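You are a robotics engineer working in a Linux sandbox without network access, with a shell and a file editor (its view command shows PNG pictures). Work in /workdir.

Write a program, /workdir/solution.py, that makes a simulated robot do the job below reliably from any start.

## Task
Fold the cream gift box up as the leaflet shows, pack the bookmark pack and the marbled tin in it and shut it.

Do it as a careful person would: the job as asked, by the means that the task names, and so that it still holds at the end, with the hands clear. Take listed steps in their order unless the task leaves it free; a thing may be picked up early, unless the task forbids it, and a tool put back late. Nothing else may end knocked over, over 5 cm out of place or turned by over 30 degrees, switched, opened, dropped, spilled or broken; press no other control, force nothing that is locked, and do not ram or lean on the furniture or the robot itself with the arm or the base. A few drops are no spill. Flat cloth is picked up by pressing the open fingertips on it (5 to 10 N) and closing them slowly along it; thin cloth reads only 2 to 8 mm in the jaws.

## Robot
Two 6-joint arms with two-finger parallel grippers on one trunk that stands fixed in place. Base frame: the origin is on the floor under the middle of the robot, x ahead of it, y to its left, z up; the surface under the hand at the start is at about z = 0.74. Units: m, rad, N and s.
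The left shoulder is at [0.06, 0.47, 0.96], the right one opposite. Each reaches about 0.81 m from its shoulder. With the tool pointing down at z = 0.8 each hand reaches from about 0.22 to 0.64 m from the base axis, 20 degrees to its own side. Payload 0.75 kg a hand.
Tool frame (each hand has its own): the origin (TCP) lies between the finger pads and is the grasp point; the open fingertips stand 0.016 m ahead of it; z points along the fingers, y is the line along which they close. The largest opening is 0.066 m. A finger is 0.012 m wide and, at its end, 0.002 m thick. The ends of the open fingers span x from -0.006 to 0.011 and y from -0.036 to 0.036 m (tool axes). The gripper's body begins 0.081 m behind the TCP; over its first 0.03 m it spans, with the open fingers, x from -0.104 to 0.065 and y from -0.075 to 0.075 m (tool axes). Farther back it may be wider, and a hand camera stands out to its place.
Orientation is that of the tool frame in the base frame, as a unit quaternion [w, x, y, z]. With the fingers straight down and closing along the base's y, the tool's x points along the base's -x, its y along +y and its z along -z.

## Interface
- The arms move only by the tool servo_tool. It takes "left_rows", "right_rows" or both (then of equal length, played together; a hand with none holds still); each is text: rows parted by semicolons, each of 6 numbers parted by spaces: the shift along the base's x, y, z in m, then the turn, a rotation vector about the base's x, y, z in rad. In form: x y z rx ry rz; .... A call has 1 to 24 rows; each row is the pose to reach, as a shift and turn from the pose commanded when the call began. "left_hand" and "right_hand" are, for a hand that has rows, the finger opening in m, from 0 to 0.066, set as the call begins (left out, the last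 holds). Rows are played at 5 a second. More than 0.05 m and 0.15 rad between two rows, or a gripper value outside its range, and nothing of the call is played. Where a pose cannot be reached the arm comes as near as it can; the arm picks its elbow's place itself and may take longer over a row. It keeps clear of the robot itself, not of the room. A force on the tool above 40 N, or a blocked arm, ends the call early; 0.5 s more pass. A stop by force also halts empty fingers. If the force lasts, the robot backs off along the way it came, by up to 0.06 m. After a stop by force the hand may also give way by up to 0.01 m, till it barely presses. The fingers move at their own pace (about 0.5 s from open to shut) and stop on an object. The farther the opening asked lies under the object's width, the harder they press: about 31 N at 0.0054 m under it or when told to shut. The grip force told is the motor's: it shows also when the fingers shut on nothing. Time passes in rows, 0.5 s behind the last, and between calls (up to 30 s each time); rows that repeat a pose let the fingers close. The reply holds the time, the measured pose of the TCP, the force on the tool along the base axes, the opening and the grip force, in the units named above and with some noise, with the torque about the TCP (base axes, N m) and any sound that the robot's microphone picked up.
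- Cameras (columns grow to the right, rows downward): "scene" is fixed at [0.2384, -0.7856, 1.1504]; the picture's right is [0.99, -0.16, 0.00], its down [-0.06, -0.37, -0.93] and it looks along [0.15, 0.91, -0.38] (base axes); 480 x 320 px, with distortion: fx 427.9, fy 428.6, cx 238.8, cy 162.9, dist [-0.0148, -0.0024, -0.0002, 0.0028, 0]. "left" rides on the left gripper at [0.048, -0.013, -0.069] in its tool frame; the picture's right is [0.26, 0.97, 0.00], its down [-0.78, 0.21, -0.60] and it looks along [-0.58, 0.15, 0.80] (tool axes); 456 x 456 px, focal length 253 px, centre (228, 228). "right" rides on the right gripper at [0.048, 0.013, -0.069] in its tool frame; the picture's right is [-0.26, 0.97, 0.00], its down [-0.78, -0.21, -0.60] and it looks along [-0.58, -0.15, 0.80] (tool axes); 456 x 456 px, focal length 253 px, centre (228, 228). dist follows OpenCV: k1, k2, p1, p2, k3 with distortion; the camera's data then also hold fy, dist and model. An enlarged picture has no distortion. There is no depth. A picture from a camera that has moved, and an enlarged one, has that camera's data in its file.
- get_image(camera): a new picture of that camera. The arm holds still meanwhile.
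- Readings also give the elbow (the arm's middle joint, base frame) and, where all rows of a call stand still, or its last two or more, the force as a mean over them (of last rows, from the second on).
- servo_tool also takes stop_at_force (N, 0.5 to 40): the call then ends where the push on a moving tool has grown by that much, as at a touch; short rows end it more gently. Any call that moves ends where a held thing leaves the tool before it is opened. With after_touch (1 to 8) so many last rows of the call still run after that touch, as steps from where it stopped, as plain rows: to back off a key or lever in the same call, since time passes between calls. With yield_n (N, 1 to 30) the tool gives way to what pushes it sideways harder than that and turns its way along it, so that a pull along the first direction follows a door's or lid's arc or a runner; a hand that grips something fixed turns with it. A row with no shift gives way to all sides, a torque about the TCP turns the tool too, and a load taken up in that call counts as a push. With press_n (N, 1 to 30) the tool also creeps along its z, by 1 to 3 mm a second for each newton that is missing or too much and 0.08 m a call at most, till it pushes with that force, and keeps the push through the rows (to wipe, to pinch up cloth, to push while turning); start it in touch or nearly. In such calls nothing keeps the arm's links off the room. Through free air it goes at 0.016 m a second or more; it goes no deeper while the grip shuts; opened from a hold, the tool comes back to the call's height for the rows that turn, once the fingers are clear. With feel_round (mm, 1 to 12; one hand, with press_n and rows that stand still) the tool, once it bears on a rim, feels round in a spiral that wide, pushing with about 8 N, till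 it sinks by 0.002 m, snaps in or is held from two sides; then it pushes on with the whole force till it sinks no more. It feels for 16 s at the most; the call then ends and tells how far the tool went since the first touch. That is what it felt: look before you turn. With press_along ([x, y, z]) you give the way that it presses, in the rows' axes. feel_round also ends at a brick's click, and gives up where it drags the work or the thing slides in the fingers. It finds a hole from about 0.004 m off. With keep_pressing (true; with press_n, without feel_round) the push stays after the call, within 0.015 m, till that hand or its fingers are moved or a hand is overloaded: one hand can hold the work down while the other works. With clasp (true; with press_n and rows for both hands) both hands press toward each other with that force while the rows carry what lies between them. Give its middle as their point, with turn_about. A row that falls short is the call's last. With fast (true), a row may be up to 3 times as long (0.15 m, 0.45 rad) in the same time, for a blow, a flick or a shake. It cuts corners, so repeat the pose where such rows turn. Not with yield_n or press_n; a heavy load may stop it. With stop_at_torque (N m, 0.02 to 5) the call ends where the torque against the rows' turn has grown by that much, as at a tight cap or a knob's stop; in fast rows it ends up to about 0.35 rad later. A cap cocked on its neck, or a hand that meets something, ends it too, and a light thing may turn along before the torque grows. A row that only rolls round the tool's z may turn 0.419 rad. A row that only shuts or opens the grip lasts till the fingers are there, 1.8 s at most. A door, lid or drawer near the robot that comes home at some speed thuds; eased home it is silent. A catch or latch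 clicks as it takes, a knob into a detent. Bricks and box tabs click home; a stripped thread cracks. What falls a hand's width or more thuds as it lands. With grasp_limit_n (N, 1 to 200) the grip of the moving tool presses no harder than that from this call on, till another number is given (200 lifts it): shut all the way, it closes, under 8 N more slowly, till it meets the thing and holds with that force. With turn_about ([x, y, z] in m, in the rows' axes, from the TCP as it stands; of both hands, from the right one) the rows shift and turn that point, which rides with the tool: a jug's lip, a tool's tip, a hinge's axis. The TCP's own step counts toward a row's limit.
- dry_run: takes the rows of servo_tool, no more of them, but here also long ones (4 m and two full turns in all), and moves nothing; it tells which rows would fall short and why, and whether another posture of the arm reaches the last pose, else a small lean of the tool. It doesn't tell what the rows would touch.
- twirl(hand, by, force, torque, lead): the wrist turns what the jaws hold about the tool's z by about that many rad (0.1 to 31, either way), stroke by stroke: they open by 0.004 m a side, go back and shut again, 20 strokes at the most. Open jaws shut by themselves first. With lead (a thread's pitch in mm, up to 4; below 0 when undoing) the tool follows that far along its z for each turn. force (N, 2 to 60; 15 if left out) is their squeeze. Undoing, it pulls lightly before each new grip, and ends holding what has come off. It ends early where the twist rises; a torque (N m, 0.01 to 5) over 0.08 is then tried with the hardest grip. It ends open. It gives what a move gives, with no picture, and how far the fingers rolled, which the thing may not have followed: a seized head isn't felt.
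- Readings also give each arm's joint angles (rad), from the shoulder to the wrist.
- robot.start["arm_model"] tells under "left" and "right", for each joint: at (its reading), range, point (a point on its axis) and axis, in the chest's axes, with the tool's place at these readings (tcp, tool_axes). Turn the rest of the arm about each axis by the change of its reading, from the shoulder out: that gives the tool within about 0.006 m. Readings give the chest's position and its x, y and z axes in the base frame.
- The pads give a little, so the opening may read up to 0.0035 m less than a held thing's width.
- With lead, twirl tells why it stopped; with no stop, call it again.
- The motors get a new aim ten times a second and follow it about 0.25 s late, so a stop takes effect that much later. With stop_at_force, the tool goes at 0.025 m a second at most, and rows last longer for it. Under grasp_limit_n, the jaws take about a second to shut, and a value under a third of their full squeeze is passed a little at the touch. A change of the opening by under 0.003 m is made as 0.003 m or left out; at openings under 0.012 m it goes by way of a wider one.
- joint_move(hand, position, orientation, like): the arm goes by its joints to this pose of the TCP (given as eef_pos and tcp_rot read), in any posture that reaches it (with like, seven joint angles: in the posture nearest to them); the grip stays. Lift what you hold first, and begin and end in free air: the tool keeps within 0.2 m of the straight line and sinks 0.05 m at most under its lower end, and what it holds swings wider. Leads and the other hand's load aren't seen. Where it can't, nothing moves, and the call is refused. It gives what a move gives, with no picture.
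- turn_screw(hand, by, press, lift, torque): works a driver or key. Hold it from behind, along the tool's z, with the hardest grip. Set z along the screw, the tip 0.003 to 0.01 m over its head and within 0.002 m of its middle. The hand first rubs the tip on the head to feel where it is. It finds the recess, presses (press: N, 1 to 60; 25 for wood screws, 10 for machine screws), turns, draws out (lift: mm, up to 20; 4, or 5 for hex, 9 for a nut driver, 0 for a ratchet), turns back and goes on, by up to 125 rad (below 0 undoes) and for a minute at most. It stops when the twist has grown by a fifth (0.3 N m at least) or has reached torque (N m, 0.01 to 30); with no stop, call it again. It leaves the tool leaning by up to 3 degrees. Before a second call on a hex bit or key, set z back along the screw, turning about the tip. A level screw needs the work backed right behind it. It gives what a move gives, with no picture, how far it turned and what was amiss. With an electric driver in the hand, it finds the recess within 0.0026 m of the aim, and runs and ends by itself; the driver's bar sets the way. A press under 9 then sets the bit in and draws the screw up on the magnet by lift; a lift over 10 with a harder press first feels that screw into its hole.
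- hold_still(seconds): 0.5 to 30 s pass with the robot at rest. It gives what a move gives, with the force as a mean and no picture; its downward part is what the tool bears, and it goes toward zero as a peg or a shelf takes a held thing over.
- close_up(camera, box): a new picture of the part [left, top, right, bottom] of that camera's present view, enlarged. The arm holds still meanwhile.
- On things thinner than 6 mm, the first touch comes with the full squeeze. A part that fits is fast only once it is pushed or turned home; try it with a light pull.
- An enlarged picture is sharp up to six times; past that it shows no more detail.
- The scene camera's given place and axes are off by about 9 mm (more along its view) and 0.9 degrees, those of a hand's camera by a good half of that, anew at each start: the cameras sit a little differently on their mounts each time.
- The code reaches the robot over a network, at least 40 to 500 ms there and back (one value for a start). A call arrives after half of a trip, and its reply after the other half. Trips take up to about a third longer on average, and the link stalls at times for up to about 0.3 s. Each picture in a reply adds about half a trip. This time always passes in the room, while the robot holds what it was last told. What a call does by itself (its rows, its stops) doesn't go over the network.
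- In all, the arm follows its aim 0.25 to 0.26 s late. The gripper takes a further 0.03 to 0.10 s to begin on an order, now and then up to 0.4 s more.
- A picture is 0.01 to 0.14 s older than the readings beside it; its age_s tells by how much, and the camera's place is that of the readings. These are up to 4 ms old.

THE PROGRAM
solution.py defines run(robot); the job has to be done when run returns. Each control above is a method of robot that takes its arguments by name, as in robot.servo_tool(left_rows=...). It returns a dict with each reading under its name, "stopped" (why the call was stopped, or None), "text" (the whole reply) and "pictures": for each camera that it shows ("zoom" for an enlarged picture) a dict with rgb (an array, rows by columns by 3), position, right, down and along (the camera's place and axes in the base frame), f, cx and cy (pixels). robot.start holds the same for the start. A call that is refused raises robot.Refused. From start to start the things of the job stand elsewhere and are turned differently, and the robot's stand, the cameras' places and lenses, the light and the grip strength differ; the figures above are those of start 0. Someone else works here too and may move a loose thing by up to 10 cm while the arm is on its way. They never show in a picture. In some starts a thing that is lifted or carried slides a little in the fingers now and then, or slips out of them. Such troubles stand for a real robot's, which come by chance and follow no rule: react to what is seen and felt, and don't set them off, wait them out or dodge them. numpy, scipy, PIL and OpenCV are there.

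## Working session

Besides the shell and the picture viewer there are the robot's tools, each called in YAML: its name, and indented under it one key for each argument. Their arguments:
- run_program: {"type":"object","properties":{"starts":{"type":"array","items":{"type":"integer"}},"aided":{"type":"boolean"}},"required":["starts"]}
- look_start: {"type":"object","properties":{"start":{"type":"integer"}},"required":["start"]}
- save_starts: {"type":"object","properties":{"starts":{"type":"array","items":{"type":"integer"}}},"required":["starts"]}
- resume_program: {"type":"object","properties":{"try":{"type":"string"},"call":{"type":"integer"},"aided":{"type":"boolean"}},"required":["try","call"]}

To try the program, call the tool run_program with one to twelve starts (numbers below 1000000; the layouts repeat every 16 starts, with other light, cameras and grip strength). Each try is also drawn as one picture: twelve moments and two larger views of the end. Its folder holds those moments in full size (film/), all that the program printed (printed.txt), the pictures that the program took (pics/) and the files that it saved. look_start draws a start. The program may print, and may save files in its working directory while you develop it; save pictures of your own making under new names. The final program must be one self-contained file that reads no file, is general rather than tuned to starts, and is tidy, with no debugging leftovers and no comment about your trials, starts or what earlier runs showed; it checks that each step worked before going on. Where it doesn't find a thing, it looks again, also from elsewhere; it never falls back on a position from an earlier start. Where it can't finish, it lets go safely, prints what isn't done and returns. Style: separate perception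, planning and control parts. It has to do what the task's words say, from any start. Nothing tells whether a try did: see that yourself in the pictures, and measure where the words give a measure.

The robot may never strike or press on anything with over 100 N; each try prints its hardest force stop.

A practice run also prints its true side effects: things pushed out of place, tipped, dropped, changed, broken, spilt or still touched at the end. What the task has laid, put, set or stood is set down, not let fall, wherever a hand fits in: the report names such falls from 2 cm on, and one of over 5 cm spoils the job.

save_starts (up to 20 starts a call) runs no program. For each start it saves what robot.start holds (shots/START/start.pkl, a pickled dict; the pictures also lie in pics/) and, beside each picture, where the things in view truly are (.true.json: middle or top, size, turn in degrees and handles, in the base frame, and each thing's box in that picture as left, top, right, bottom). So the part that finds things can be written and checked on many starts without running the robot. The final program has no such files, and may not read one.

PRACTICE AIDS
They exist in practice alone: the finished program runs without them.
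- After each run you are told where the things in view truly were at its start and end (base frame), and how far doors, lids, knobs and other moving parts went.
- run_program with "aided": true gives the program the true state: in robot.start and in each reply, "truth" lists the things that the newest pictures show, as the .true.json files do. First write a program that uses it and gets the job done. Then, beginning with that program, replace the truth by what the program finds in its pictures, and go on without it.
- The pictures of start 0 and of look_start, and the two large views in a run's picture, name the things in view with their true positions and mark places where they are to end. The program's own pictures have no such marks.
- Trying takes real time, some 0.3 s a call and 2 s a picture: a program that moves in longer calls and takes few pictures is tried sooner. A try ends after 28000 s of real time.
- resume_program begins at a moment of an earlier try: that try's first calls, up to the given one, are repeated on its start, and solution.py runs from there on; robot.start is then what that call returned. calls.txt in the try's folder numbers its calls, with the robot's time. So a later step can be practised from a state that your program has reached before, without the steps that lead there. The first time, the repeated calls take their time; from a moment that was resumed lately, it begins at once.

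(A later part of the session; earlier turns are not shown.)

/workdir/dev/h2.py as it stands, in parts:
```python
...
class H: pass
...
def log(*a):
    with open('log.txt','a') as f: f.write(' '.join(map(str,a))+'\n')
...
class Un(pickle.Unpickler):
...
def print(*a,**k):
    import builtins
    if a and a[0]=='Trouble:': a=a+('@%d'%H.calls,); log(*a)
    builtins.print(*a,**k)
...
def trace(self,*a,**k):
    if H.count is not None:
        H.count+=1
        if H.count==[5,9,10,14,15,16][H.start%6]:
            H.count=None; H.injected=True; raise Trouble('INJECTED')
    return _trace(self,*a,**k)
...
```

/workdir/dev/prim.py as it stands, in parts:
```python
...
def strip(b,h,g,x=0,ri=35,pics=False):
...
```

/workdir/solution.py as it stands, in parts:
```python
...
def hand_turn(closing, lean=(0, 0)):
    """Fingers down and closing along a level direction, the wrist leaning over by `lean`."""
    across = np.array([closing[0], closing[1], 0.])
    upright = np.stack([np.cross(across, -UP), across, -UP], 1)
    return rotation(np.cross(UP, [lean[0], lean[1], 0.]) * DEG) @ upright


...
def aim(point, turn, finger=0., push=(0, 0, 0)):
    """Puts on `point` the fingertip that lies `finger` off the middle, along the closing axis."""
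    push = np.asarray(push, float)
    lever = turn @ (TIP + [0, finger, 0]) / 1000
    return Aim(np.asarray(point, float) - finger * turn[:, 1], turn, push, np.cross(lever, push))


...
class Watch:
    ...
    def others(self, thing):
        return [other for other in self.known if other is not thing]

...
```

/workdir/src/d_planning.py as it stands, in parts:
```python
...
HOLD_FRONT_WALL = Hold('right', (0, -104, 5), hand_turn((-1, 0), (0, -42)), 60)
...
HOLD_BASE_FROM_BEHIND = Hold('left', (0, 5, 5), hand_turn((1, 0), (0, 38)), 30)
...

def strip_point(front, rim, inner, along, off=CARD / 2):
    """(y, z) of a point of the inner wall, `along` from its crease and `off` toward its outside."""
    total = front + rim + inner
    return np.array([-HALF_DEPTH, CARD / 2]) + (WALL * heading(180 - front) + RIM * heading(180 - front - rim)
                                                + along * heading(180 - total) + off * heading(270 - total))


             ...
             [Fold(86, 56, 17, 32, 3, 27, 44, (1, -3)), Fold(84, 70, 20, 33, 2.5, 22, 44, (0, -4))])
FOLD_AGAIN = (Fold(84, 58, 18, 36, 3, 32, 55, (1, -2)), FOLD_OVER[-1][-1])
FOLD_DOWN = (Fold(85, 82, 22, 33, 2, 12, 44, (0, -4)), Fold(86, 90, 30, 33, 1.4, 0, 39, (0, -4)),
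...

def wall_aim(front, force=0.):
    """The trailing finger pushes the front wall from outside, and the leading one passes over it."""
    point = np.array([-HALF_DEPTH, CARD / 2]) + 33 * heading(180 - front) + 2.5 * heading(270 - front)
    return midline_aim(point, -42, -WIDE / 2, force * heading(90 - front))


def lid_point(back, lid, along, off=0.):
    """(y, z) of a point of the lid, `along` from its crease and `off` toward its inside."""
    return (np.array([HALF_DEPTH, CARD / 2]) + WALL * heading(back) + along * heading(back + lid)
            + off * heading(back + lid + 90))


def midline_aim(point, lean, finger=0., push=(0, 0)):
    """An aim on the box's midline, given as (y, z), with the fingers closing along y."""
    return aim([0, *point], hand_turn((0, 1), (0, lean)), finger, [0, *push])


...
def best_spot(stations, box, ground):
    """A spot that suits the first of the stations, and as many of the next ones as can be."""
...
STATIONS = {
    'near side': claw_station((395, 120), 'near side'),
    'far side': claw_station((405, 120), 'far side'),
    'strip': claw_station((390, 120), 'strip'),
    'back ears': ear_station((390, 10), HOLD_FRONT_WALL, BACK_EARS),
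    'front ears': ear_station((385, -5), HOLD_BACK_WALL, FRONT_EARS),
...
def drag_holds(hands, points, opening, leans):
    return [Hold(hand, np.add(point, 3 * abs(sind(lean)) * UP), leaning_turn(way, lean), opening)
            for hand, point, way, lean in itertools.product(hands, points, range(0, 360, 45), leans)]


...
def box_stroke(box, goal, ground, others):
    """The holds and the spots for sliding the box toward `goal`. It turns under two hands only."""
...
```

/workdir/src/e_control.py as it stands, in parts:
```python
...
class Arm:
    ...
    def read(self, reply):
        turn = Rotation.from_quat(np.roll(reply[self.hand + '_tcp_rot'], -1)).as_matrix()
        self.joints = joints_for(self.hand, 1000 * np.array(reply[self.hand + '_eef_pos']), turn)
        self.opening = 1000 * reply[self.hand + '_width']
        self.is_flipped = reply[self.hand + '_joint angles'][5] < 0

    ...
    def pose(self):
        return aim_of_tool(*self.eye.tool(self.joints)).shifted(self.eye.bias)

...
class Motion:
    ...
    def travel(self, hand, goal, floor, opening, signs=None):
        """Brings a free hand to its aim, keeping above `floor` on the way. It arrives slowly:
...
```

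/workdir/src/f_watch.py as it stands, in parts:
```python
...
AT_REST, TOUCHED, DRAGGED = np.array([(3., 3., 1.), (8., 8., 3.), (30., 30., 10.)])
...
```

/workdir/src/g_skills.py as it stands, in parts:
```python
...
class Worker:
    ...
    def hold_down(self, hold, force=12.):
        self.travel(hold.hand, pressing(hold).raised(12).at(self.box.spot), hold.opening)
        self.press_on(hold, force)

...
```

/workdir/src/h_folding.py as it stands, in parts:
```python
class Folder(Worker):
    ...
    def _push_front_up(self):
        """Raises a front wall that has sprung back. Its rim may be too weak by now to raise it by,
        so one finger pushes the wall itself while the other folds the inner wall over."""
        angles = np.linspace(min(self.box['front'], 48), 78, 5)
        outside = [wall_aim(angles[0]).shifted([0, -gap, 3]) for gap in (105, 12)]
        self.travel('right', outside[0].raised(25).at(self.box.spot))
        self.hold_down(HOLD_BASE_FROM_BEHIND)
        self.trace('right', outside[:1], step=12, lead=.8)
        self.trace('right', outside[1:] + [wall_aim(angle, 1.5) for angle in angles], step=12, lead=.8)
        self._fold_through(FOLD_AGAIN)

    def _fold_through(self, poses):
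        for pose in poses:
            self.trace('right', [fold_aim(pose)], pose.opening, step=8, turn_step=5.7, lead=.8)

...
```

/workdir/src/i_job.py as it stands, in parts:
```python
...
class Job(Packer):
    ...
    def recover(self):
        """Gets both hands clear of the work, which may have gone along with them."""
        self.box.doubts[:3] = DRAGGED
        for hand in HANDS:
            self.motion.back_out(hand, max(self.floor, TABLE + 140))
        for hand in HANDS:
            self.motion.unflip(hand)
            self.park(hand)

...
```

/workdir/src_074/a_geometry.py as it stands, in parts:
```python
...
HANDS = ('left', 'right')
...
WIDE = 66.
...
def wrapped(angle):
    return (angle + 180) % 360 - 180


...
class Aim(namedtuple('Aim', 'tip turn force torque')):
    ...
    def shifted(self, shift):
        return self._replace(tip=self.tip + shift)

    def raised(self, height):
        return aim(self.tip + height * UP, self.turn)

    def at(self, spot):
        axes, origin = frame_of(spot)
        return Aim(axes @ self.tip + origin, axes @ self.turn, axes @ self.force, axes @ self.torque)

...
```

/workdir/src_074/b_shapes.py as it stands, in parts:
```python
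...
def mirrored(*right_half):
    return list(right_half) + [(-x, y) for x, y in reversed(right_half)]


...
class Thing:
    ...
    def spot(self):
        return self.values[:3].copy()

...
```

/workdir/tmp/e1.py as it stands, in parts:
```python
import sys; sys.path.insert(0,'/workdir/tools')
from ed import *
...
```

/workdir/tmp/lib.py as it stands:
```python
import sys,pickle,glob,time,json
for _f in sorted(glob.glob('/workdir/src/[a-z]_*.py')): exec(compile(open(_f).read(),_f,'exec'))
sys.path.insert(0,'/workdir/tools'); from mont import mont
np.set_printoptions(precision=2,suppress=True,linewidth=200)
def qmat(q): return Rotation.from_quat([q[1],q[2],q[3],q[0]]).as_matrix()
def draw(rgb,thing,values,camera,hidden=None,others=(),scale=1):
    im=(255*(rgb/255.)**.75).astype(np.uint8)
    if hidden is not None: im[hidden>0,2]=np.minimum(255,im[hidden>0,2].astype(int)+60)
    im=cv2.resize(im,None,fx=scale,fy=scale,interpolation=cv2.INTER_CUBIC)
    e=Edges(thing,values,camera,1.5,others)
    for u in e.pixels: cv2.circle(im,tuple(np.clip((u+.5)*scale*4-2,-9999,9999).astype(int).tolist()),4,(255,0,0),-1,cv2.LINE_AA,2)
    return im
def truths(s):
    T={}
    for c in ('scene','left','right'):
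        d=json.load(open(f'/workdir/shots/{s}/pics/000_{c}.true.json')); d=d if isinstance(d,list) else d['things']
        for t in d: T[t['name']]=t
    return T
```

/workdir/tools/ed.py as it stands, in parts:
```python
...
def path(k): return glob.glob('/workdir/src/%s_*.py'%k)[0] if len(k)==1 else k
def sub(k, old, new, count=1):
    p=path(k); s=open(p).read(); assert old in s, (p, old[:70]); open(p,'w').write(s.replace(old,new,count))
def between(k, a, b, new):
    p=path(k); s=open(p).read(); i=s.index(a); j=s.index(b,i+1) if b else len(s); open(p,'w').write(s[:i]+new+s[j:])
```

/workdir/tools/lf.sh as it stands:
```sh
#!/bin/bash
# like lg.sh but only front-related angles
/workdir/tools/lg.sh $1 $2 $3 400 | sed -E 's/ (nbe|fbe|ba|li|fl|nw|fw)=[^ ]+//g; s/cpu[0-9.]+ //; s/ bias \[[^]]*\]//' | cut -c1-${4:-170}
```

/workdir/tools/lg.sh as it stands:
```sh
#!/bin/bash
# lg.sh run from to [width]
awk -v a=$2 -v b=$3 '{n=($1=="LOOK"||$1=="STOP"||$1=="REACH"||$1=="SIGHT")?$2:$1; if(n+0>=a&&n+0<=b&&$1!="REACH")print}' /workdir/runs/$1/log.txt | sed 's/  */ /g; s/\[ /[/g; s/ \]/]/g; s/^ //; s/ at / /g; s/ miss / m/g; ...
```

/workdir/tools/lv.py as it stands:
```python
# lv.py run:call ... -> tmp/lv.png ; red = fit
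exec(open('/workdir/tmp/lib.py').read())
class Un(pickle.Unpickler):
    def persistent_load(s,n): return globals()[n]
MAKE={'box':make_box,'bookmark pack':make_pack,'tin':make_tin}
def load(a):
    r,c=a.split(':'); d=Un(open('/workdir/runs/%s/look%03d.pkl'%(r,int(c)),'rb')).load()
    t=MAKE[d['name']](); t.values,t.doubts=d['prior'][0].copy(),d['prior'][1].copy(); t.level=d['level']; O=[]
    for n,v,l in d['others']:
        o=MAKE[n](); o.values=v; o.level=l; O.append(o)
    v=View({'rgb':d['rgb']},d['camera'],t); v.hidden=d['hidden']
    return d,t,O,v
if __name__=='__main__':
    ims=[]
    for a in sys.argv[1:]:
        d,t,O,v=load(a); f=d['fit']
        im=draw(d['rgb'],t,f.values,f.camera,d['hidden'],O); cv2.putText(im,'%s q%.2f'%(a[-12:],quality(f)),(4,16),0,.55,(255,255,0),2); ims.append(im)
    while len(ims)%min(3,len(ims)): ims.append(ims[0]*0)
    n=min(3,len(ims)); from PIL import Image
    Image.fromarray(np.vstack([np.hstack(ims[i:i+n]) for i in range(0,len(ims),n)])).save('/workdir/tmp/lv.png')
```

```bash
cd /workdir; tools/lf.sh 078_start102 398 470 140 | grep -v " n3 " | head -60
```

```text
LOOK 398 r box ok=1 q=0.72 n=249 tries=1 spot [383.7 -6.2 -10.5] d[-1.2 0.3 -0.4] err [2.8 -1.3 0.3] ri=8/8~4 ns=77/73~1 nfe=87/90~1 fs=85/8
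399 t640 R n8 [1.9 -150.4 103.6] m[1.9 -0.4 1.6] w66.0 F[7. 8. -4.] g0 | ri=8 ns=73 nfe=90 fs=84 ffe=83
LOOK 401 r box ok=1 q=0.78 n=137 tries=1 spot [383.9 -6.3 -10.5] d[0.2 -0.1 -0.] err [3. -1.4 0.3] ri=8/8~3 ns=77/73~1 nfe=87/90~1 fs=84/84~
402 t644 R n6 [0.7 -188.6 58.1] m[0.7 -2.6 -0.9] w0.0 F[3. 1. 2.] g25 | ri=8 ns=73 nfe=90 fs=84 ffe=83
404 t648 L n11 [-1.6 4.4 38.3] m[-1.6 -0.6 -0.7] w30.0 F[1. -0. 3.] g0 | ri=8 ns=73 nfe=90 fs=84 ffe=83
406 t650 L n4 [-0.7 4.8 6.7] m[-0.7 -0.2 1.7] w30.0 F[-2. 2. 17.] g0 | ri=8 ns=73 nfe=90 fs=84 ffe=83
407 t653 R n10 [-1.6 -151.2 31.8] m[-1.6 0.3 0.8] w0.0 F[-1. -8. -6.] g25 | fr=7 ri=23 in=9 ns=73 nfe=90 fs=84 ffe=83
408 t655 R n6 [-0.8 -117.7 69.5] m[-0.8 -0.3 0.4] w0.0 F[-0. -5. -3.] g25 | fr=35 ri=28 in=13 ns=73 nfe=90 fs=84 ffe=83
409 t656 R n1 [-0.8 -109.5 73.5] m[-0.8 2.6 2.] w13.0 F[-8. -11. 6.] g0 | fr=45 ri=29 in=11 ns=73 nfe=90 fs=84 ffe=83
410 t657 L n1 [-0.6 7.8 6.8] m[-0.6 2.8 -2.2] w30.0 F[10. -6. -4.] g0 | fr=45 ri=26 in=9 ns=73 nfe=90 fs=84 ffe=83
411 t659 L n6 [-2.6 34.6 40.1] m[-2.6 1.9 -4.4] w44.0 F[9. -5. -6.] g0 | fr=38 ri=25 in=10 ns=73 nfe=90 fs=84 ffe=82
412 t660 L n4 [-2.1 34.3 136.6] m[-2.1 1.6 -3.4] w44.0 F[-0. -0. -6.] g0 | fr=38 ri=25 in=10 ns=73 nfe=89 fs=84 ffe=81
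413 t661 R n1 [0.6 -109.1 81.5] m[0.6 3. 1.6] w13.0 F[2. 5. -5.] g0 | fr=37 ri=24 in=9 ns=73 nfe=89 fs=84 ffe=81
414 t663 R n6 [-0.1 -139.5 114.6] m[-0.1 1.6 0.2] w27.0 F[5. 7. -5.] g0 | fr=34 ri=21 in=7 ns=73 nfe=89 fs=84 ffe=81
415 t664 R n2 [-1.4 -140.4 139.7] m[-1.4 0.6 -0.3] w27.0 F[-1. 0. -6.] g0 | fr=32 ri=19 in=6 ns=73 nfe=89 fs=84 ffe=81
416 t667 L n8 [-104.3 260.9 220.1] m[-0.9 -0.9 -1.9] w66.0 F[8. -4. 0.] g0 | fr=32 ri=19 in=6 ns=73 nfe=89 fs=84 ffe=81
418 t670 R n5 [-5.2 -267.6 222.8] m[-0.4 1.6 0.8] w66.0 F[1. 0. -6.] g0 | fr=42 ri=28 in=12 ns=73 nfe=89 fs=84 ffe=81
420 t673 R n7 [4. -82.7 231.8] m[1.5 0.8 0.2] w66.0 F[-6. -8. -1.] g0 | fr=42 ri=29 in=12 ns=73 nfe=89 fs=84 ffe=81
LOOK 422 r box ok=0 q=0.24 n=280 tries=1 spot [282.9 78.6 -23.4] d[-100.9 84.9 -12.8] err [-177.8 127.6 63.] fr=48/45~2 ri=31/31~4 in=11/13~
423 t706 R n17 [121.8 -119.7 252.8] m[-2.4 1.5 1.] w66.0 F[-14. -10. -6.] g0 | fr=21 ri=15 ns=73 nfe=88 fs=83 ffe=80
LOOK 425 r box ok=0 q=0.44 n=343 tries=1 spot [388.4 -50.9 -91.3] d[4.6 -44.7 -80.8] err [2.9 0.3 179.6] fr=30/21~3 ri=15/15~5 in=3/0~5 ns=8
426 t740 R n8 [-153.5 -17.1 236.9] m[-7.6 1.3 0.1] w66.0 F[-1. 2. 2.] g0 | fr=21 ns=73 nfe=88 fs=83 ffe=80
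LOOK 428 r box ok=1 q=0.73 n=356 tries=1 spot [389.5 -51.4 88.8] d[5.6 -45.1 99.3] err [4. -0.1 -0.3] fr=23/21~2 ns=75/73~1 nfe=86/88~2 fs=8
429 t773 R n5 [77.6 98.5 203.9] m[-1.8 -0.4 -1.6] w66.0 F[17. -1. -2.] g0 | fr=21 ns=73 nfe=88 fs=83 ffe=80
LOOK 431 r box ok=1 q=0.71 n=285 tries=1 spot [388.9 -50.6 88.9] d[-0.5 0.8 0.1] err [3.4 0.7 -0.2] fr=21/21~2 ns=75/73~1 nfe=86/88~1 fs=85/
432 t784 R n12 [-218.7 54.5 222.3] m[1.8 -0.4 0.3] w66.0 F[6. -8. 1.] g0 | fr=21 ri=15 ns=73 nfe=88 fs=83 ffe=80
434 t787 L n7 [-1.7 15.6 98.7] m[-1.7 0.6 3.1] w66.0 F[14. 9. -1.] g0 | fr=21 ri=15 ns=73 nfe=88 fs=83 ffe=80
LOOK 436 l box ok=1 q=0.70 n=155 tries=1 spot [390. -51.5 89.2] d[1.1 -1. 0.2] err [4.5 -0.3 0.1] fr=21/21~1 ri=14/15~4 in=3/0~4 ns=74/73~1 
437 t790 L n5 [1.4 15.3 4.] m[1.4 0.3 0.3] w44.0 F[-8. -6. 12.] g1 | fr=21 ri=15 ns=73 nfe=88 fs=83 ffe=80
438 t792 L n8 [91.2 -39.4 3.7] m[-10.3 9.1 0.1] w43.7 F[-12. -3. 11.] g0 | fr=22 ri=15 ns=73 nfe=88 fs=83 ffe=80
439 t794 L n2 [100.1 -47.3 3.4] m[-1.4 1.2 -0.3] w43.8 F[-8. -1. 9.] g0 | fr=22 ri=15 ns=73 nfe=88 fs=83 ffe=80
440 t794 L n2 [0.8 15.8 8.5] m[0.8 0.8 -7.1] w44.0 F[0. -1. -5.] g0 | fr=22 ri=15 ns=73 nfe=88 fs=83 ffe=80
LOOK 442 l box ok=1 q=0.75 n=195 tries=1 spot [448.1 37. 92.] d[-6.9 -12. 3.1] err [5.6 0.5 -0.2] fr=22/22~1 ri=14/15~3 in=3/0~3 ns=74/73~1 
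443 t798 L n2 [0.8 18.8 95.1] m[0.8 3.8 -0.5] w66.0 F[10. 8. 1.] g0 | fr=22 ri=15 ns=73 nfe=88 fs=83 ffe=80
LOOK 445 l box ok=1 q=0.74 n=151 tries=1 spot [448.1 35.9 92.2] d[0. -1.1 0.2] err [5.6 -0.6 0.] fr=22/22~1 ri=14/15~3 in=3/0~3 ns=73/73~1 n
446 t801 L n5 [0.2 17.2 4.4] m[0.2 2.2 0.7] w44.0 F[-5. -3. 12.] g0 | fr=22 ri=15 ns=73 nfe=88 fs=83 ffe=80
447 t803 L n4 [54.5 19.8 4.2] m[-6.6 4. 0.5] w44.2 F[-11. -5. 10.] g0 | fr=22 ri=15 ns=73 nfe=88 fs=83 ffe=80
448 t804 L n2 [57.8 19.9 4.1] m[-3.3 4.1 0.4] w44.0 F[-11. -4. 10.] g0 | fr=22 ri=15 ns=73 nfe=88 fs=83 ffe=80
449 t805 L n2 [0.9 17.8 11.9] m[0.9 2.8 -3.7] w44.0 F[-3. -3. -7.] g0 | fr=22 ri=15 ns=73 nfe=88 fs=83 ffe=80
LOOK 451 l box ok=1 q=0.74 n=196 tries=1 spot [442.9 89.3 92.8] d[-2.1 -7.7 0.8] err [5.6 -0.2 -0.2] fr=23/22~1 ri=14/15~2 in=2/0~2 ns=73/73
452 t808 L n2 [3.4 16.1 96.6] m[3.4 1.1 1.] w66.0 F[9. 7. 1.] g0 | fr=22 ri=15 ns=73 nfe=88 fs=83 ffe=80
LOOK 454 l box ok=1 q=0.72 n=155 tries=1 spot [442.5 88.8 92.8] d[-0.4 -0.5 -0.] err [5.3 -0.7 -0.3] fr=22/22~1 ri=13/15~2 in=2/0~2 ns=73/73
455 t811 L n5 [1.9 17.2 3.9] m[1.9 2.2 0.3] w44.0 F[-1. -2. 16.] g0 | fr=22 ri=15 ns=73 nfe=88 fs=83 ffe=80
457 t813 L n2 [-34. 1.6 3.8] m[2.6 -2.8 0.2] w43.9 F[14. 9. 14.] g0 | fr=22 ri=15 ns=73 nfe=88 fs=83 ffe=80
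458 t814 L n2 [2.8 14.1 10.1] m[2.8 -0.9 -5.5] w44.0 F[-11. -9. -7.] g0 | fr=22 ri=15 ns=73 nfe=88 fs=83 ffe=80
LOOK 460 l box ok=1 q=0.73 n=216 tries=1 spot [459.9 53.6 92.7] d[5. 0.9 -0.1] err [4.4 -1.1 -0.] fr=23/22~1 ri=13/15~2 in=2/0~2 ns=73/73~1 
461 t817 L n2 [1.1 17.3 95.9] m[1.1 2.3 0.3] w66.0 F[9. 8. -0.] g0 | fr=22 ri=15 ns=73 nfe=88 fs=83 ffe=80
LOOK 463 l box ok=1 q=0.71 n=155 tries=1 spot [460.1 53.6 92.7] d[0.2 0. -0.] err [4.6 -1.1 -0.] fr=23/22~1 ri=13/15~2 in=2/0~2 ns=73/73~1 n
464 t820 L n5 [0.8 15.4 3.8] m[0.8 0.4 0.2] w44.0 F[-1. -2. 11.] g0 | fr=22 ri=15 ns=73 nfe=88 fs=83 ffe=80
465 t821 L n4 [39.3 29.4 4.] m[-5.3 1.3 0.4] w44.0 F[-11. -7. 9.] g0 | fr=22 ri=15 ns=73 nfe=88 fs=83 ffe=80
466 t822 L n2 [41. 30. 3.8] m[-3.6 1.9 0.2] w43.9 F[-12. -6. 10.] g0 | fr=22 ri=15 ns=73 nfe=88 fs=83 ffe=80
467 t823 L n2 [0.2 17.5 13.6] m[0.2 2.5 -2.1] w44.0 F[-2. -1. -6.] g0 | fr=22 ri=15 ns=73 nfe=88 fs=83 ffe=80
LOOK 469 l box ok=1 q=0.75 n=198 tries=1 spot [443.3 93.1 93.5] d[-1.6 -4.5 0.8] err [5.8 -0.9 0.] fr=23/22~1 ri=13/15~2 ns=73/73~1 nfe=87/8
470 t826 L n2 [0.2 14. 97.3] m[0.2 -1. 1.7] w66.0 F[5. 4. 2.] g0 | fr=22 ri=15 ns=73 nfe=88 fs=83 ffe=80
```

```bash
cd /workdir; sed -n 215,420p src/d_planning.py
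```

```text
    SPOTS = grid(range(340, 521, 10), range(-80, 241, 10), range(-20, 21, 5))

    def __init__(self, usual, aims, presses):
        self.usual, self.aims, self.presses = np.array(usual), aims, np.array(presses, float)

    def strain(self, spots, box, ground, margin=0.):
        spots = np.atleast_2d(spots)
        total = sum(strain(hand, [goal for name, goal in self.aims if name == hand], spots, ground, margin)
                    for hand in HANDS)
        total += excess(margin + 8 - ground.support(to_world(spots, self.presses))).max(1)
        total += excess(margin + OVERHANG_MARGIN - ground.support(to_world(spots, BLANK_MIDDLE)))[:, 0]
        return total + excess(margin + 5 - ground.clearance(to_world(spots, box.corners()))).max(1)

    def suits(self, box, ground, margin=0.):
        near = abs(wrapped(box.spot[2])) < 25 and np.linalg.norm(box.spot[:2] - self.usual) < 150
        return near and self.strain(box.spot, box, ground, margin)[0] < 1

    def costs(self, box, ground):
        return 5 * self.strain(self.SPOTS, box, ground, 10) + 20 * self.strain(self.SPOTS, box, ground)


def best_spot(stations, box, ground):
    """A spot that suits the first of the stations, and as many of the next ones as can be."""
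    spots, first = Station.SPOTS, stations[0]
    costs = first.costs(box, ground) + np.linalg.norm(spots[:, :2] - first.usual, axis=1) + 3 * abs(spots[:, 2])
    costs += 20 * (abs(wrapped(spots[:, 2] - box.spot[2])) > SLIGHT_TURN)
    later = np.zeros(len(spots))
    for station in stations[1:]:
        later = np.maximum(later, np.minimum(station.costs(box, ground), 80))
        costs += later
    return spots[costs.argmin()]


def claw_station(usual, name):
    site = CLAW_SITES[name]
    stances = (14, -2.5, WIDE), (24, 25, 50), (site.claws[-1].inset, site.claws[-1].roll, 25)
    return Station(usual, [('left', claw_aim(site, *stance)) for stance in stances], [claw_aim(site, 14, 0, 0).tip])


def held_station(usual, hold, hand, aims):
    return Station(usual, [(hold.hand, pressing(hold))] + [(hand, goal) for goal in aims],
                   [np.add(hold.point, [side, 0, 0]) for side in (-30, 30)])


def ear_station(usual, hold, names):
    aims = [ear_aim(EARS[name], angle) for name in names for angle in range(0, 161, 20)]
    return held_station(usual, hold, EARS[names[0]].hand, aims)


BACK_EARS, FRONT_EARS = ('near back ear', 'far back ear'), ('near front ear', 'far front ear')
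STATIONS = {
    'near side': claw_station((395, 120), 'near side'),
    'far side': claw_station((405, 120), 'far side'),
    'strip': claw_station((390, 120), 'strip'),
    'back ears': ear_station((390, 10), HOLD_FRONT_WALL, BACK_EARS),
    'front ears': ear_station((385, -5), HOLD_BACK_WALL, FRONT_EARS),
    'front': held_station((390, 40), HOLD_BASE_FROM_BEHIND, 'right',
                          [midline_aim((-175, 5), -40), midline_aim((-63, 17), 5)]),
    'near wing': claw_station((400, 20), 'near wing'),
    'far wing': claw_station((400, 20), 'far wing'),
    'flap': claw_station((400, 20), 'flap'),
    'back': held_station((400, 20), HOLD_BASE_FROM_FRONT, 'left', [wing_aim(0, 0), wing_aim(80, 8)]),
    'pack': Station((390, 0), [('right', aim((x, 0, 8), hand_turn((1, 0), (0, lean))))
                               for x, lean in ((-33, 0), (32, -10))], [(-50, 0, 0), (50, 0, 0)]),
    'shut': held_station((400, 20), HOLD_RIM_LOW, 'left', [lid_aim(34, 0, 85, 42, gap=25), lowering_aim(180)])}


def route(start, shift, turn, pivot):
    """Spots along which a thing's point `pivot` shifts, and the thing turns about it."""
    parts = np.linspace(0, 1, 2 + int(max(np.linalg.norm(shift) / 15, abs(turn) / 3.5)))
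    yaws = start[2] + turn * parts
    path = to_world(start, pivot)[0, :2] + np.outer(parts, shift)
    return np.c_[path - (about(2, yaws * DEG) @ pivot)[:, :2], yaws]


def crowding(box, spots, ground, others):
    """By how much the box lacks room at the spots, all told."""
    points = to_world(spots, box.corners())
    room = np.minimum(ground.clearance(points), points[..., 0] - BODY_FRONT + 30)
    for other in others:
        room = np.minimum(room, np.linalg.norm(points[..., :2] - other.spot[:2], axis=2) - other.radius)
    return excess(15 - np.minimum(room.min(1), ground.support(to_world(spots, BLANK_MIDDLE))[:, 0] - 90)).sum()


def turning_place(box, turn, ground, others):
    """Where the middle of the blank has room to turn between the two hands, and which way round."""
    middle = to_world(box.spot, BLANK_MIDDLE)[0, :2]

    def cost(option):
        place, way = option
        spots = route(box.spot + np.r_[place - middle, 0], np.zeros(2), way, BLANK_MIDDLE)[::2]
        return crowding(box, spots, ground, others) + .5 * np.linalg.norm(place - [380, 30]) + .3 * abs(way)

    places, ways = grid(range(340, 481, 20), range(-30, 171, 20)), (turn, turn - 360 * np.sign(turn))
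    return min(itertools.product(places, ways), key=cost)


def stroke_worth(hold, spots, ground):
    """How many of the spots a hand can follow as it presses on a thing, and how easily."""
    strains = strain(hold.hand, [pressing(hold)], spots, ground, body_margin=15)
    tips = np.add(hold.point, np.outer([-.5, .5], hold.opening * hold.turn[:, 1]))
    strains += excess(10 - ground.support(to_world(spots, tips)).min(1))
    axes, origin = frame_of(spots)
    joints = joints_for(hold.hand, axes @ pressing(hold).tcp + origin, axes @ hold.turn)
    strains[1:] += abs(np.diff(joints, axis=0)).max(1) > 1
    count = np.argmax(np.r_[strains, 1] > 0)
    return count, .5 * hold.turn[2, 2] ** 2 - joints[:max(count, 1), 1].max() - .1 * abs(joints[0, 5])


def one_handed_stroke(holds, spots, ground):
    """The hold that takes a thing farthest along the spots, and how far."""
    best = max(holds, key=lambda hold: stroke_worth(hold, spots, ground))
    return [best], stroke_worth(best, spots, ground)[0]


def two_handed_stroke(holds, spots, ground):
    """A hold for each hand, well apart so that they can turn the thing, and how far they take it."""
    rated = sorted(((stroke_worth(hold, spots, ground), hold) for hold in holds), key=lambda pair: pair[0])
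    best_at = {(hold.hand, *hold.point[:2]): (worth, hold) for worth, hold in rated}
    options = [((0, 0), [])]
    for (left_worth, left), (right_worth, right) in itertools.product(best_at.values(), repeat=2):
        balls = [HAND_BALLS[:, :3] @ hold.turn.T + pressing(hold).tcp for hold in (left, right)]
        gaps = np.linalg.norm(balls[0][:, None] - balls[1], axis=2) - HAND_BALLS[:, 3] - HAND_BALLS[:, 3:]
        if (left.hand, right.hand) == HANDS and gaps.min() > 45:
            apart = (to_world(spots, left.point) - to_world(spots, right.point))[:, 0]
            count = min(left_worth[0], right_worth[0], np.argmax(np.r_[apart[:, 1], 0] < 90))
            options.append(((count, left_worth[1] + right_worth[1] + np.linalg.norm(apart[0]) / 400), [left, right]))
    (count, _), pair = max(options, key=lambda option: option[0])
    return pair, count


def drag_holds(hands, points, opening, leans):
    return [Hold(hand, np.add(point, 3 * abs(sind(lean)) * UP), leaning_turn(way, lean), opening)
            for hand, point, way, lean in itertools.product(hands, points, range(0, 360, 45), leans)]


def turning_holds(box):
    """The ways for two hands to press on the box, as far as it is folded."""
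    if max(box.values[3:]) < 5:
        points = mirrored((60, -140), (115, -90), (115, 90), (60, 210)) + [(0, -30), (0, 140)]
        return drag_holds(HANDS, [(x, y, 3) for x, y in points], 16, (-35, -18, 0, 18))
    holds = [HOLD_FRONT_WALL] if box['front'] < 5 else [HOLD_BASE_FROM_FRONT]
    return holds + [Hold('left', (0, y, 3.5), hand_turn((1, 0), (0, lean)), 40)
                    for y in (150, 190) for lean in (0, 15) if box['back'] < 5]


def shifting_holds(box):
    """The ways for one hand to press on the box: near its middle, else it would swing round."""
    if max(box.values[3:]) < 5:
        return drag_holds(HANDS, [(0, 50, 3)], 60, (-35, -18, 0, 18))
    return drag_holds(HANDS, [(0, 15, 3)], 44, (-12, 0, 12))


def box_stroke(box, goal, ground, others):
    """The holds and the spots for sliding the box toward `goal`. It turns under two hands only."""
    middle, end = (to_world(spot, BLANK_MIDDLE)[0, :2] for spot in (box.spot, goal))
    turn = wrapped(goal[2] - box.spot[2])
    if abs(turn) > SLIGHT_TURN:
        for place in (end, (end + middle) / 2, middle):
            spots = route(box.spot, place - middle, turn, BLANK_MIDDLE)
            holds, count = two_handed_stroke(turning_holds(box), spots, ground)
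            if count == len(spots) and (abs(turn) < 20 or not crowding(box, spots[1:], ground, others)):
                return holds, spots[1:]
        place, turn = turning_place(box, turn, ground, others)
        if np.linalg.norm(place - middle) > 30:
            end = place
        else:
            spots = route(box.spot, place - middle, turn, BLANK_MIDDLE)
            holds, count = two_handed_stroke(turning_holds(box), spots, ground)
            if count > 1:
                return holds, spots[1:count]
    spots = route(box.spot, end - middle, 0, BLANK_MIDDLE)
    holds, count = one_handed_stroke(shifting_holds(box), spots, ground)
    return holds, spots[1:count]


def item_stroke(item, goal, ground):
    spots = route(item.spot, goal[:2] - item.spot[:2], wrapped(goal[2] - item.spot[2]), np.zeros(3))
    holds, count = one_handed_stroke(drag_holds(['right'], [(0, 0, item.height + 1)], 24, (-20, 0, 20)), spots, ground)
    return holds, spots[1:count]


def is_in_the_way(item):
    """Whether an item lies where the blank or the hands need the room."""
    x, y, _ = to_world(item.spot, item.corners()).T
    return np.any((y > -188) & (y < 420) & (x < 600))


def is_in_box(item, box):
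    return np.all(abs(to_local(box.spot, to_world(item.spot, [0, 0, 0])[0])[:2]) < [HALF_WIDTH, HALF_DEPTH])


def outline_in(box, item):
    return to_local(box.spot, to_world(item.spot, item.corners()))[:, :2]


def room_for(item, box, items):
    """The corners of the part of the box that an item may take. The first leaves room for the second."""
    first, second = items
    low, high = INSIDE.copy()
    if item is first:
        high[0] -= second.width + 15
    else:
        low[0] = outline_in(box, first)[:, 0].max()
    return np.array([low, high])
```

```bash
cd /workdir; ls runs/078_start102/pics | head -3; ls runs/078_start102/pics | wc -l; python3 tools/lv.py 078_start102:422; cat tools/pv.py | head -20
```

```text
000_left.json
000_left.png
000_right.json
294
import sys,glob,os
from PIL import Image,ImageDraw
# usage: pv.py RUN n n n ... (picture numbers)  -> tmp/pv.png
run=glob.glob('/workdir/runs/'+sys.argv[1])[0]
fs=sorted(glob.glob(run+'/pics/*.png'))
sel=[]
for a in sys.argv[2:]:
    if '-' in a:
        i,j=map(int,a.split('-')); sel+=fs[i:j+1]
    else: sel.append(fs[int(a)])
n=len(sel); c=4 if n>6 else 3; s=320 if n>6 else 420
W=Image.new('RGB',(c*s,((n+c-1)//c)*s))
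for k,f in enumerate(sel):
    im=Image.open(f).convert('RGB'); im.thumbnail((s,s)); ImageDraw.Draw(im).text((3,3),'%d %s'%(fs.index(f),os.path.basename(f)),fill=(255,255,0))
    W.paste(im,((k%c)*s,(k//c)*s))
W.save('/workdir/tmp/pv.png')
```

View /workdir/tmp/lv.png

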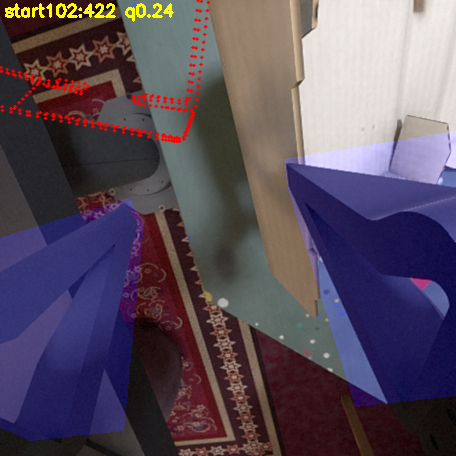

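```bash
cd /workdir; cat > tmp/mv1.py <<'E'
import re,glob
import numpy as np
for d in sorted(glob.glob('runs/07[0-8]_start*')):
    try: L=open(d+'/log.txt').read().split('\n')
    except: continue
    last=None; step=None; touched=False
    for l in L:
        if l.startswith('== STEP'): step=l.split()[2]
        m=re.match(r'LOOK (\d+) . box ok=1.*spot \[([^\]]*)\] d.*err \[([^\]]*)\]',l)
        if m:
            t=np.array(m[2].split(),float)-np.array(m[3].split(),float)
            if last is not None and not touched and np.linalg.norm((t-last)[:2])>15: print(d[5:],m[1],'step',step,(t-last).round(1))
            last=t; touched=False
        m=re.match(r'\s*\d+ t\d+ . n\d+ at \[([^\]]*)\]',l)
        if m and float(m[1].split()[2])<60: touched=True
E
python3 tmp/mv1.py | head -40; grep -n "SLIGHT_TURN =" src/*.py
```

```text
src/d_planning.py:186:SLIGHT_TURN = 4.
```

```bash
cd /workdir; sed -i 's/if m and float(m\[1\].split()\[2\])<60: touched=True/if m and float(m[1].split()[2])<12 : touched=True/; s/if last is not None and not touched and/if last is not None and not np.isnan(t[0]) and not touched and/; s/            last=t; touched=False/            if not np.isnan(t[0]): last=t; touched=False/' tmp/mv1.py; python3 tmp/mv1.py | head -30; tools/lg.sh 078_start102 296 311 130 | cut -c1-130;  grep -h "has moved" runs/07[0-8]*/printed.txt | wc -l
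```

```text
296 t447 R n3 [-1.3 -104.7 20.8] m[-1.3 -0.7 3.8] w60.0 F[-6. -7. 4.] g0 | ri=8 ns=84 fs=85 ffe=-13
297 t449 R n4 [-1. -104.9 6.6] m[-1. -0.9 1.6] w60.1 F[-2. -7. 19.] g1 | ri=8 ns=84 fs=85 ffe=-13
298 t450 L n3 [-126.5 96.3 27.5] m[-0.9 2. -2.5] w30.0 F[-0. -0. 3.] g0 | ri=8 ns=84 fs=85 ffe=-13
299 t451 L n3 [-123. 96.1 29.2] m[-1.3 1.9 -0.8] w4.6 F[-4. 4. 3.] g0 | ri=8 ns=84 fs=85 ffe=-13
300 t457 L n24 [-70.7 29. 29.3] m[0.4 2.5 -0.7] w4.6 F[-4. 4. 2.] g0 | ri=8 ns=101 nbe=8 fs=85 ffe=-13 fbe=-13
301 t458 L n1 [-74. 25.1 28.9] m[-2.9 -1.4 -1.1] w4.6 F[7. -8. -4.] g0 | ri=8 ns=98 nbe=8 fs=85 ffe=-13 fbe=-13
302 t461 L n12 [-82.5 22.9 29.8] m[-1.2 0.5 -0.2] w4.6 F[6. -8. -6.] g0 | ri=8 ns=85 nbe=8 fs=85 ffe=-13 fbe=-13
303 t463 L n10 [-53.2 60.1 28.8] m[-3.7 -1.5 -1.2] w4.6 F[5. -7. -4.] g0 | ri=8 ba=-2 li=2 ns=115 nbe=8 fs=85 ffe=-13 fbe=-13
304 t465 L n4 [-53.7 61. 73.5] m[-2.2 -0.5 -1.5] w24.6 F[0. -0. -6.] g0 | ri=8 ns=84 nbe=7 fs=85 ffe=-13 fbe=-13
305 t467 L n5 [-70.9 99.5 96.2] m[0.3 -0.5 -0.8] w39.6 F[6. -6. -5.] g0 | ri=8 ns=84 nbe=7 fs=85 ffe=-13
306 t468 L n3 [-71.4 100. 74.3] m[-0.3 0. -0.7] w39.6 F[2. -2. 3.] g0 | ri=8 ns=84 nbe=7 fs=85 ffe=-13
LOOK 307 l box ok=0 q=0.18 n=65 tries=1 cpu1.5 spot [389.6 132.8 -0.3] d[-3.6 -4.8 0.3] bias [0.4 -0.4 0.3] err [-25.2 5. 5.5] ri=
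308 t472 L n4 [-50. 87.3 206.1] m[-0. 3.7 -0.5] w65.6 F[-1. -1. -6.] g0 | ri=8 ns=84 nbe=7 fs=85 ffe=-13 fbe=-13
309 t473 L n3 [-50. 86.3 184.] m[-0. 2.6 -0.5] w65.6 F[1. -1. 4.] g0 | ri=8 ns=84 nbe=7 fs=85 ffe=-13 fbe=-13
LOOK 310 l box ok=1 q=0.83 n=162 tries=1 cpu3.7 spot [419. 127.5 -5.9] d[25.8 -10. -5.2] bias [-0.1 -0. 0.1] err [4.8 -0.5 0.1] ri
311 t477 R n1 [-16.6 -98.3 7.3] m[0.6 -2.1 -1.7] w60.0 F[7. 10. -8.] g0 | ri=8 ns=84 nbe=7 fs=85 ffe=-13 fbe=-13
6
```

```bash
cd /workdir; cat > tmp/e2.py <<'E'
import sys; sys.path.insert(0,'/workdir/tools')
from ed import *
between('d','def wall_aim(','def lid_point(','')
sub('d','''FOLD_AGAIN = (''','''# With the trailing finger behind a front wall that has sprung back, and the leading one over it.
ASTRIDE_FRONT = midline_aim((-92, 25), -42, -WIDE / 2, (1.5, 0))
FOLD_AGAIN = (''')
between('h','        angles = np.linspace(min(self.box[\'front\'], 48), 78, 5)','    def _fold_through','''        outside = ASTRIDE_FRONT.raised(0).shifted([0, -105, 0])
        self.travel('right', outside.raised(25).at(self.box.spot))
        self.hold_down(HOLD_BASE_FROM_BEHIND)
        for goal in (outside, ASTRIDE_FRONT):
            self.trace('right', [goal], step=12, lead=.8)
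        self._fold_through(FOLD_AGAIN)

''')
sub('i','''        """Gets both hands clear of the work, which may have gone along with them."""
        self.box.doubts[:3] = DRAGGED
        for hand in HANDS:
''','''        """Gets both hands clear of the work, which may go along with them. The lower hand may be
        holding it down, and leaves last."""
        self.box.doubts[:3] = DRAGGED
        for hand in sorted(HANDS, key=lambda hand: -self.arms[hand].pose.tip[2]):
''')
sub('d','''    holds = [HOLD_FRONT_WALL] if box['front'] < 5 else''','''    if abs(wrapped(box.spot[2])) > 30 and box['back'] < 5:
        return drag_holds(HANDS, [(x, y, 3) for x, y in mirrored((45, 0), (55, 190))], 16, (-12, 0, 12))
    holds = [HOLD_FRONT_WALL] if box['front'] < 5 else''')
E
python3 tmp/e2.py; grep -n "def midline_aim" -B2 -A5 src/d_planning.py; grep -n "ASTRIDE_FRONT\|^BEFORE_FLAP" src/d_planning.py; grep -n "def raised" -A4 src/a_geometry.py; sed -n 28,58p src/d_planning.py | head -0
```

```text
128-
129-
130:def midline_aim(point, lean, finger=0., push=(0, 0)):
131-    """An aim on the box's midline, given as (y, z), with the fingers closing along y."""
132-    return aim([0, *point], hand_turn((0, 1), (0, lean)), finger, [0, *push])
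133-
134-
135-def wing_aim(back, lid, force=0.):
114:ASTRIDE_FRONT = midline_aim((-92, 25), -42, -WIDE / 2, (1.5, 0))
158:BEFORE_FLAP, BEFORE_RIM = midline_aim((-110, 120), -45), midline_aim((-95, 62), -40)
160:    def raised(self, height):
161-        return aim(self.tip + height * UP, self.turn)
162-
163-    def at(self, spot):
164-        axes, origin = frame_of(spot)
```

```bash
cd /workdir; cat > tmp/e3.py <<'E'
import sys; sys.path.insert(0,'/workdir/tools')
from ed import *
m='''def midline_aim(point, lean, finger=0., push=(0, 0)):
    """An aim on the box's midline, given as (y, z), with the fingers closing along y."""
    return aim([0, *point], hand_turn((0, 1), (0, lean)), finger, [0, *push])


'''
sub('d',m,'')
sub('d','def strip_point(',m+'def strip_point(')
E
python3 tmp/e3.py; tools/build.sh dev/h2.py; sed -n 84,135p src/d_planning.py; cat > tmp/t1.py <<'E'
import pickle,sys,os
os.chdir('/workdir/runs/078_start102')
src=open('/workdir/solution.py').read()
g={'__name__':'x'}; exec(src,g); globals().update({k:v for k,v in g.items() if not k.startswith('__')})
H.robot=None
job,_,_=Un(open('ck07f.pkl','rb')).load()
box=job.box; print(box.spot)
goal=best_spot(list(STATIONS.values())[5:10],box,job.watch.ground); print(goal)
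for k in range(6):
    holds,spots=box_stroke(box,goal,job.watch.ground,job.watch.others(box))
    print([(h.hand,h.point) for h in holds],len(spots),spots[-1] if len(spots) else None)
    if len(spots): box.values[:3]=spots[-1]
E
python3 tmp/t1.py
```

```text
def strip_point(front, rim, inner, along, off=CARD / 2):
    """(y, z) of a point of the inner wall, `along` from its crease and `off` toward its outside."""
    total = front + rim + inner
    return np.array([-HALF_DEPTH, CARD / 2]) + (WALL * heading(180 - front) + RIM * heading(180 - front - rim)
                                                + along * heading(180 - total) + off * heading(270 - total))


def strip_contact(front, rim, inner, along=32, off=3.4):
    """(y, z) of the fingertip that pushes the front wall up: at first with its flank under the
    inner wall's edge, later with its tip on that wall."""
    if front + rim + inner < 70:
        return strip_point(front, rim, inner, INNER) - 12 * heading(110) - 3 * heading(20)
    return strip_point(front, rim, inner, along, off)


FRONT_CREASES = ('front', 'rim', 'inner')
TABS, LOCKED = 2, (89.5, 80, 98)
# How the three creases come to rest, the farther they were folded.
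FRONT_STATES = ((0, 8, 0), (15, 12, 2), (30, 15, 3), (45, 18, 5), (48, 30, 10), (48, 43, 10), (50, 42, 30),
                (50, 53, 54))

# (y, z) and push of the shut fingertips as they get under the inner wall's edge and lift it.
SCOOP = (((-180, 2), (0, 0)), ((-168, 2), (0, 0)), ((-162.5, 2), (2, -1.5)), ((-161, 6), (4, 1)),
         ((-158.5, 13), (4, 1)), ((-155.5, 22), (4, 1)), ((-151.5, 31), (4, 1)))
# The way of the leading finger as it raises the front wall, folds the inner wall over the rim,
# and takes it down inside. The fingers open little by little, since they outrun the arm.
Fold = namedtuple('Fold', 'front rim inner along off lean opening push')
FOLD_OVER = ([Fold(front, 14 + front / 15, 10, 32, 3.4, 40, 0, (2, 0)) for front in (28, 36, 44)],
             [Fold(52, 17.5, 10, 32, 3.4, 40, 13, (1.5, 0))],
             [Fold(60, 18, 10, 32, 3.4, 40, 24, (1.5, 0))],
             [Fold(68, 18.5, 10, 32, 3.4, 40, 34, (1.5, 0))],
             [Fold(78, 19, 10, 32, 3.4, 40, 44, (1.5, 0)), Fold(88, 20, 10, 32, 3.4, 40, 44, (1.5, 0))],
             [Fold(88, 30, 14, 32, 3.4, 34, 44, (1.5, -1)), Fold(88, 42, 14, 32, 3.4, 31.6, 44, (1.5, -1))],
             [Fold(86, 56, 17, 32, 3, 27, 44, (1, -3)), Fold(84, 70, 20, 33, 2.5, 22, 44, (0, -4))])
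# With the trailing finger behind a front wall that has sprung back, and the leading one over it.
ASTRIDE_FRONT = midline_aim((-92, 25), -42, -WIDE / 2, (1.5, 0))
FOLD_AGAIN = (Fold(84, 58, 18, 36, 3, 32, 55, (1, -2)), FOLD_OVER[-1][-1])
FOLD_DOWN = (Fold(85, 82, 22, 33, 2, 12, 44, (0, -4)), Fold(86, 90, 30, 33, 1.4, 0, 39, (0, -4)),
             Fold(89, 92, 58, 33, 1.4, -3, 27, (0, -3)))


def fold_aim(pose):
    return midline_aim(strip_contact(*pose[:5]), -pose.lean, pose.opening / 2, pose.push)


def lid_point(back, lid, along, off=0.):
    """(y, z) of a point of the lid, `along` from its crease and `off` toward its inside."""
    return (np.array([HALF_DEPTH, CARD / 2]) + WALL * heading(back) + along * heading(back + lid)
            + off * heading(back + lid + 90))


def wing_aim(back, lid, force=0.):Traceback (most recent call last):
  File "/workdir/tmp/t1.py", line 7, in <module>
    box=job.box; print(box.spot)
                 ~~~~~^^^^^^^^^^
  File "<string>", line 2390, in print
ValueError: The truth value of an array with more than one element is ambiguous. Use a.any() or a.all()
```

```bash
cd /workdir; sed -i 's/^H.robot=None/H.robot=None; del print/' tmp/t1.py; python3 tmp/t1.py
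```

```text
[459.64307925  53.60299154  91.75951776]
[390.  40.   0.]
[('left', array([ 0.        , 15.        ,  3.62373507]))] 4 [444.97406773  96.68875033  91.75951776]
[('left', array([ 0.        , 15.        ,  3.62373507]))] 4 [454.97406773  51.68875033  91.75951776]
[('left', array([ 0.        , 15.        ,  3.62373507]))] 4 [444.97406773  96.68875033  91.75951776]
[('left', array([ 0.        , 15.        ,  3.62373507]))] 4 [454.97406773  51.68875033  91.75951776]
[('left', array([ 0.        , 15.        ,  3.62373507]))] 4 [444.97406773  96.68875033  91.75951776]
[('left', array([ 0.        , 15.        ,  3.62373507]))] 4 [454.97406773  51.68875033  91.75951776]
```

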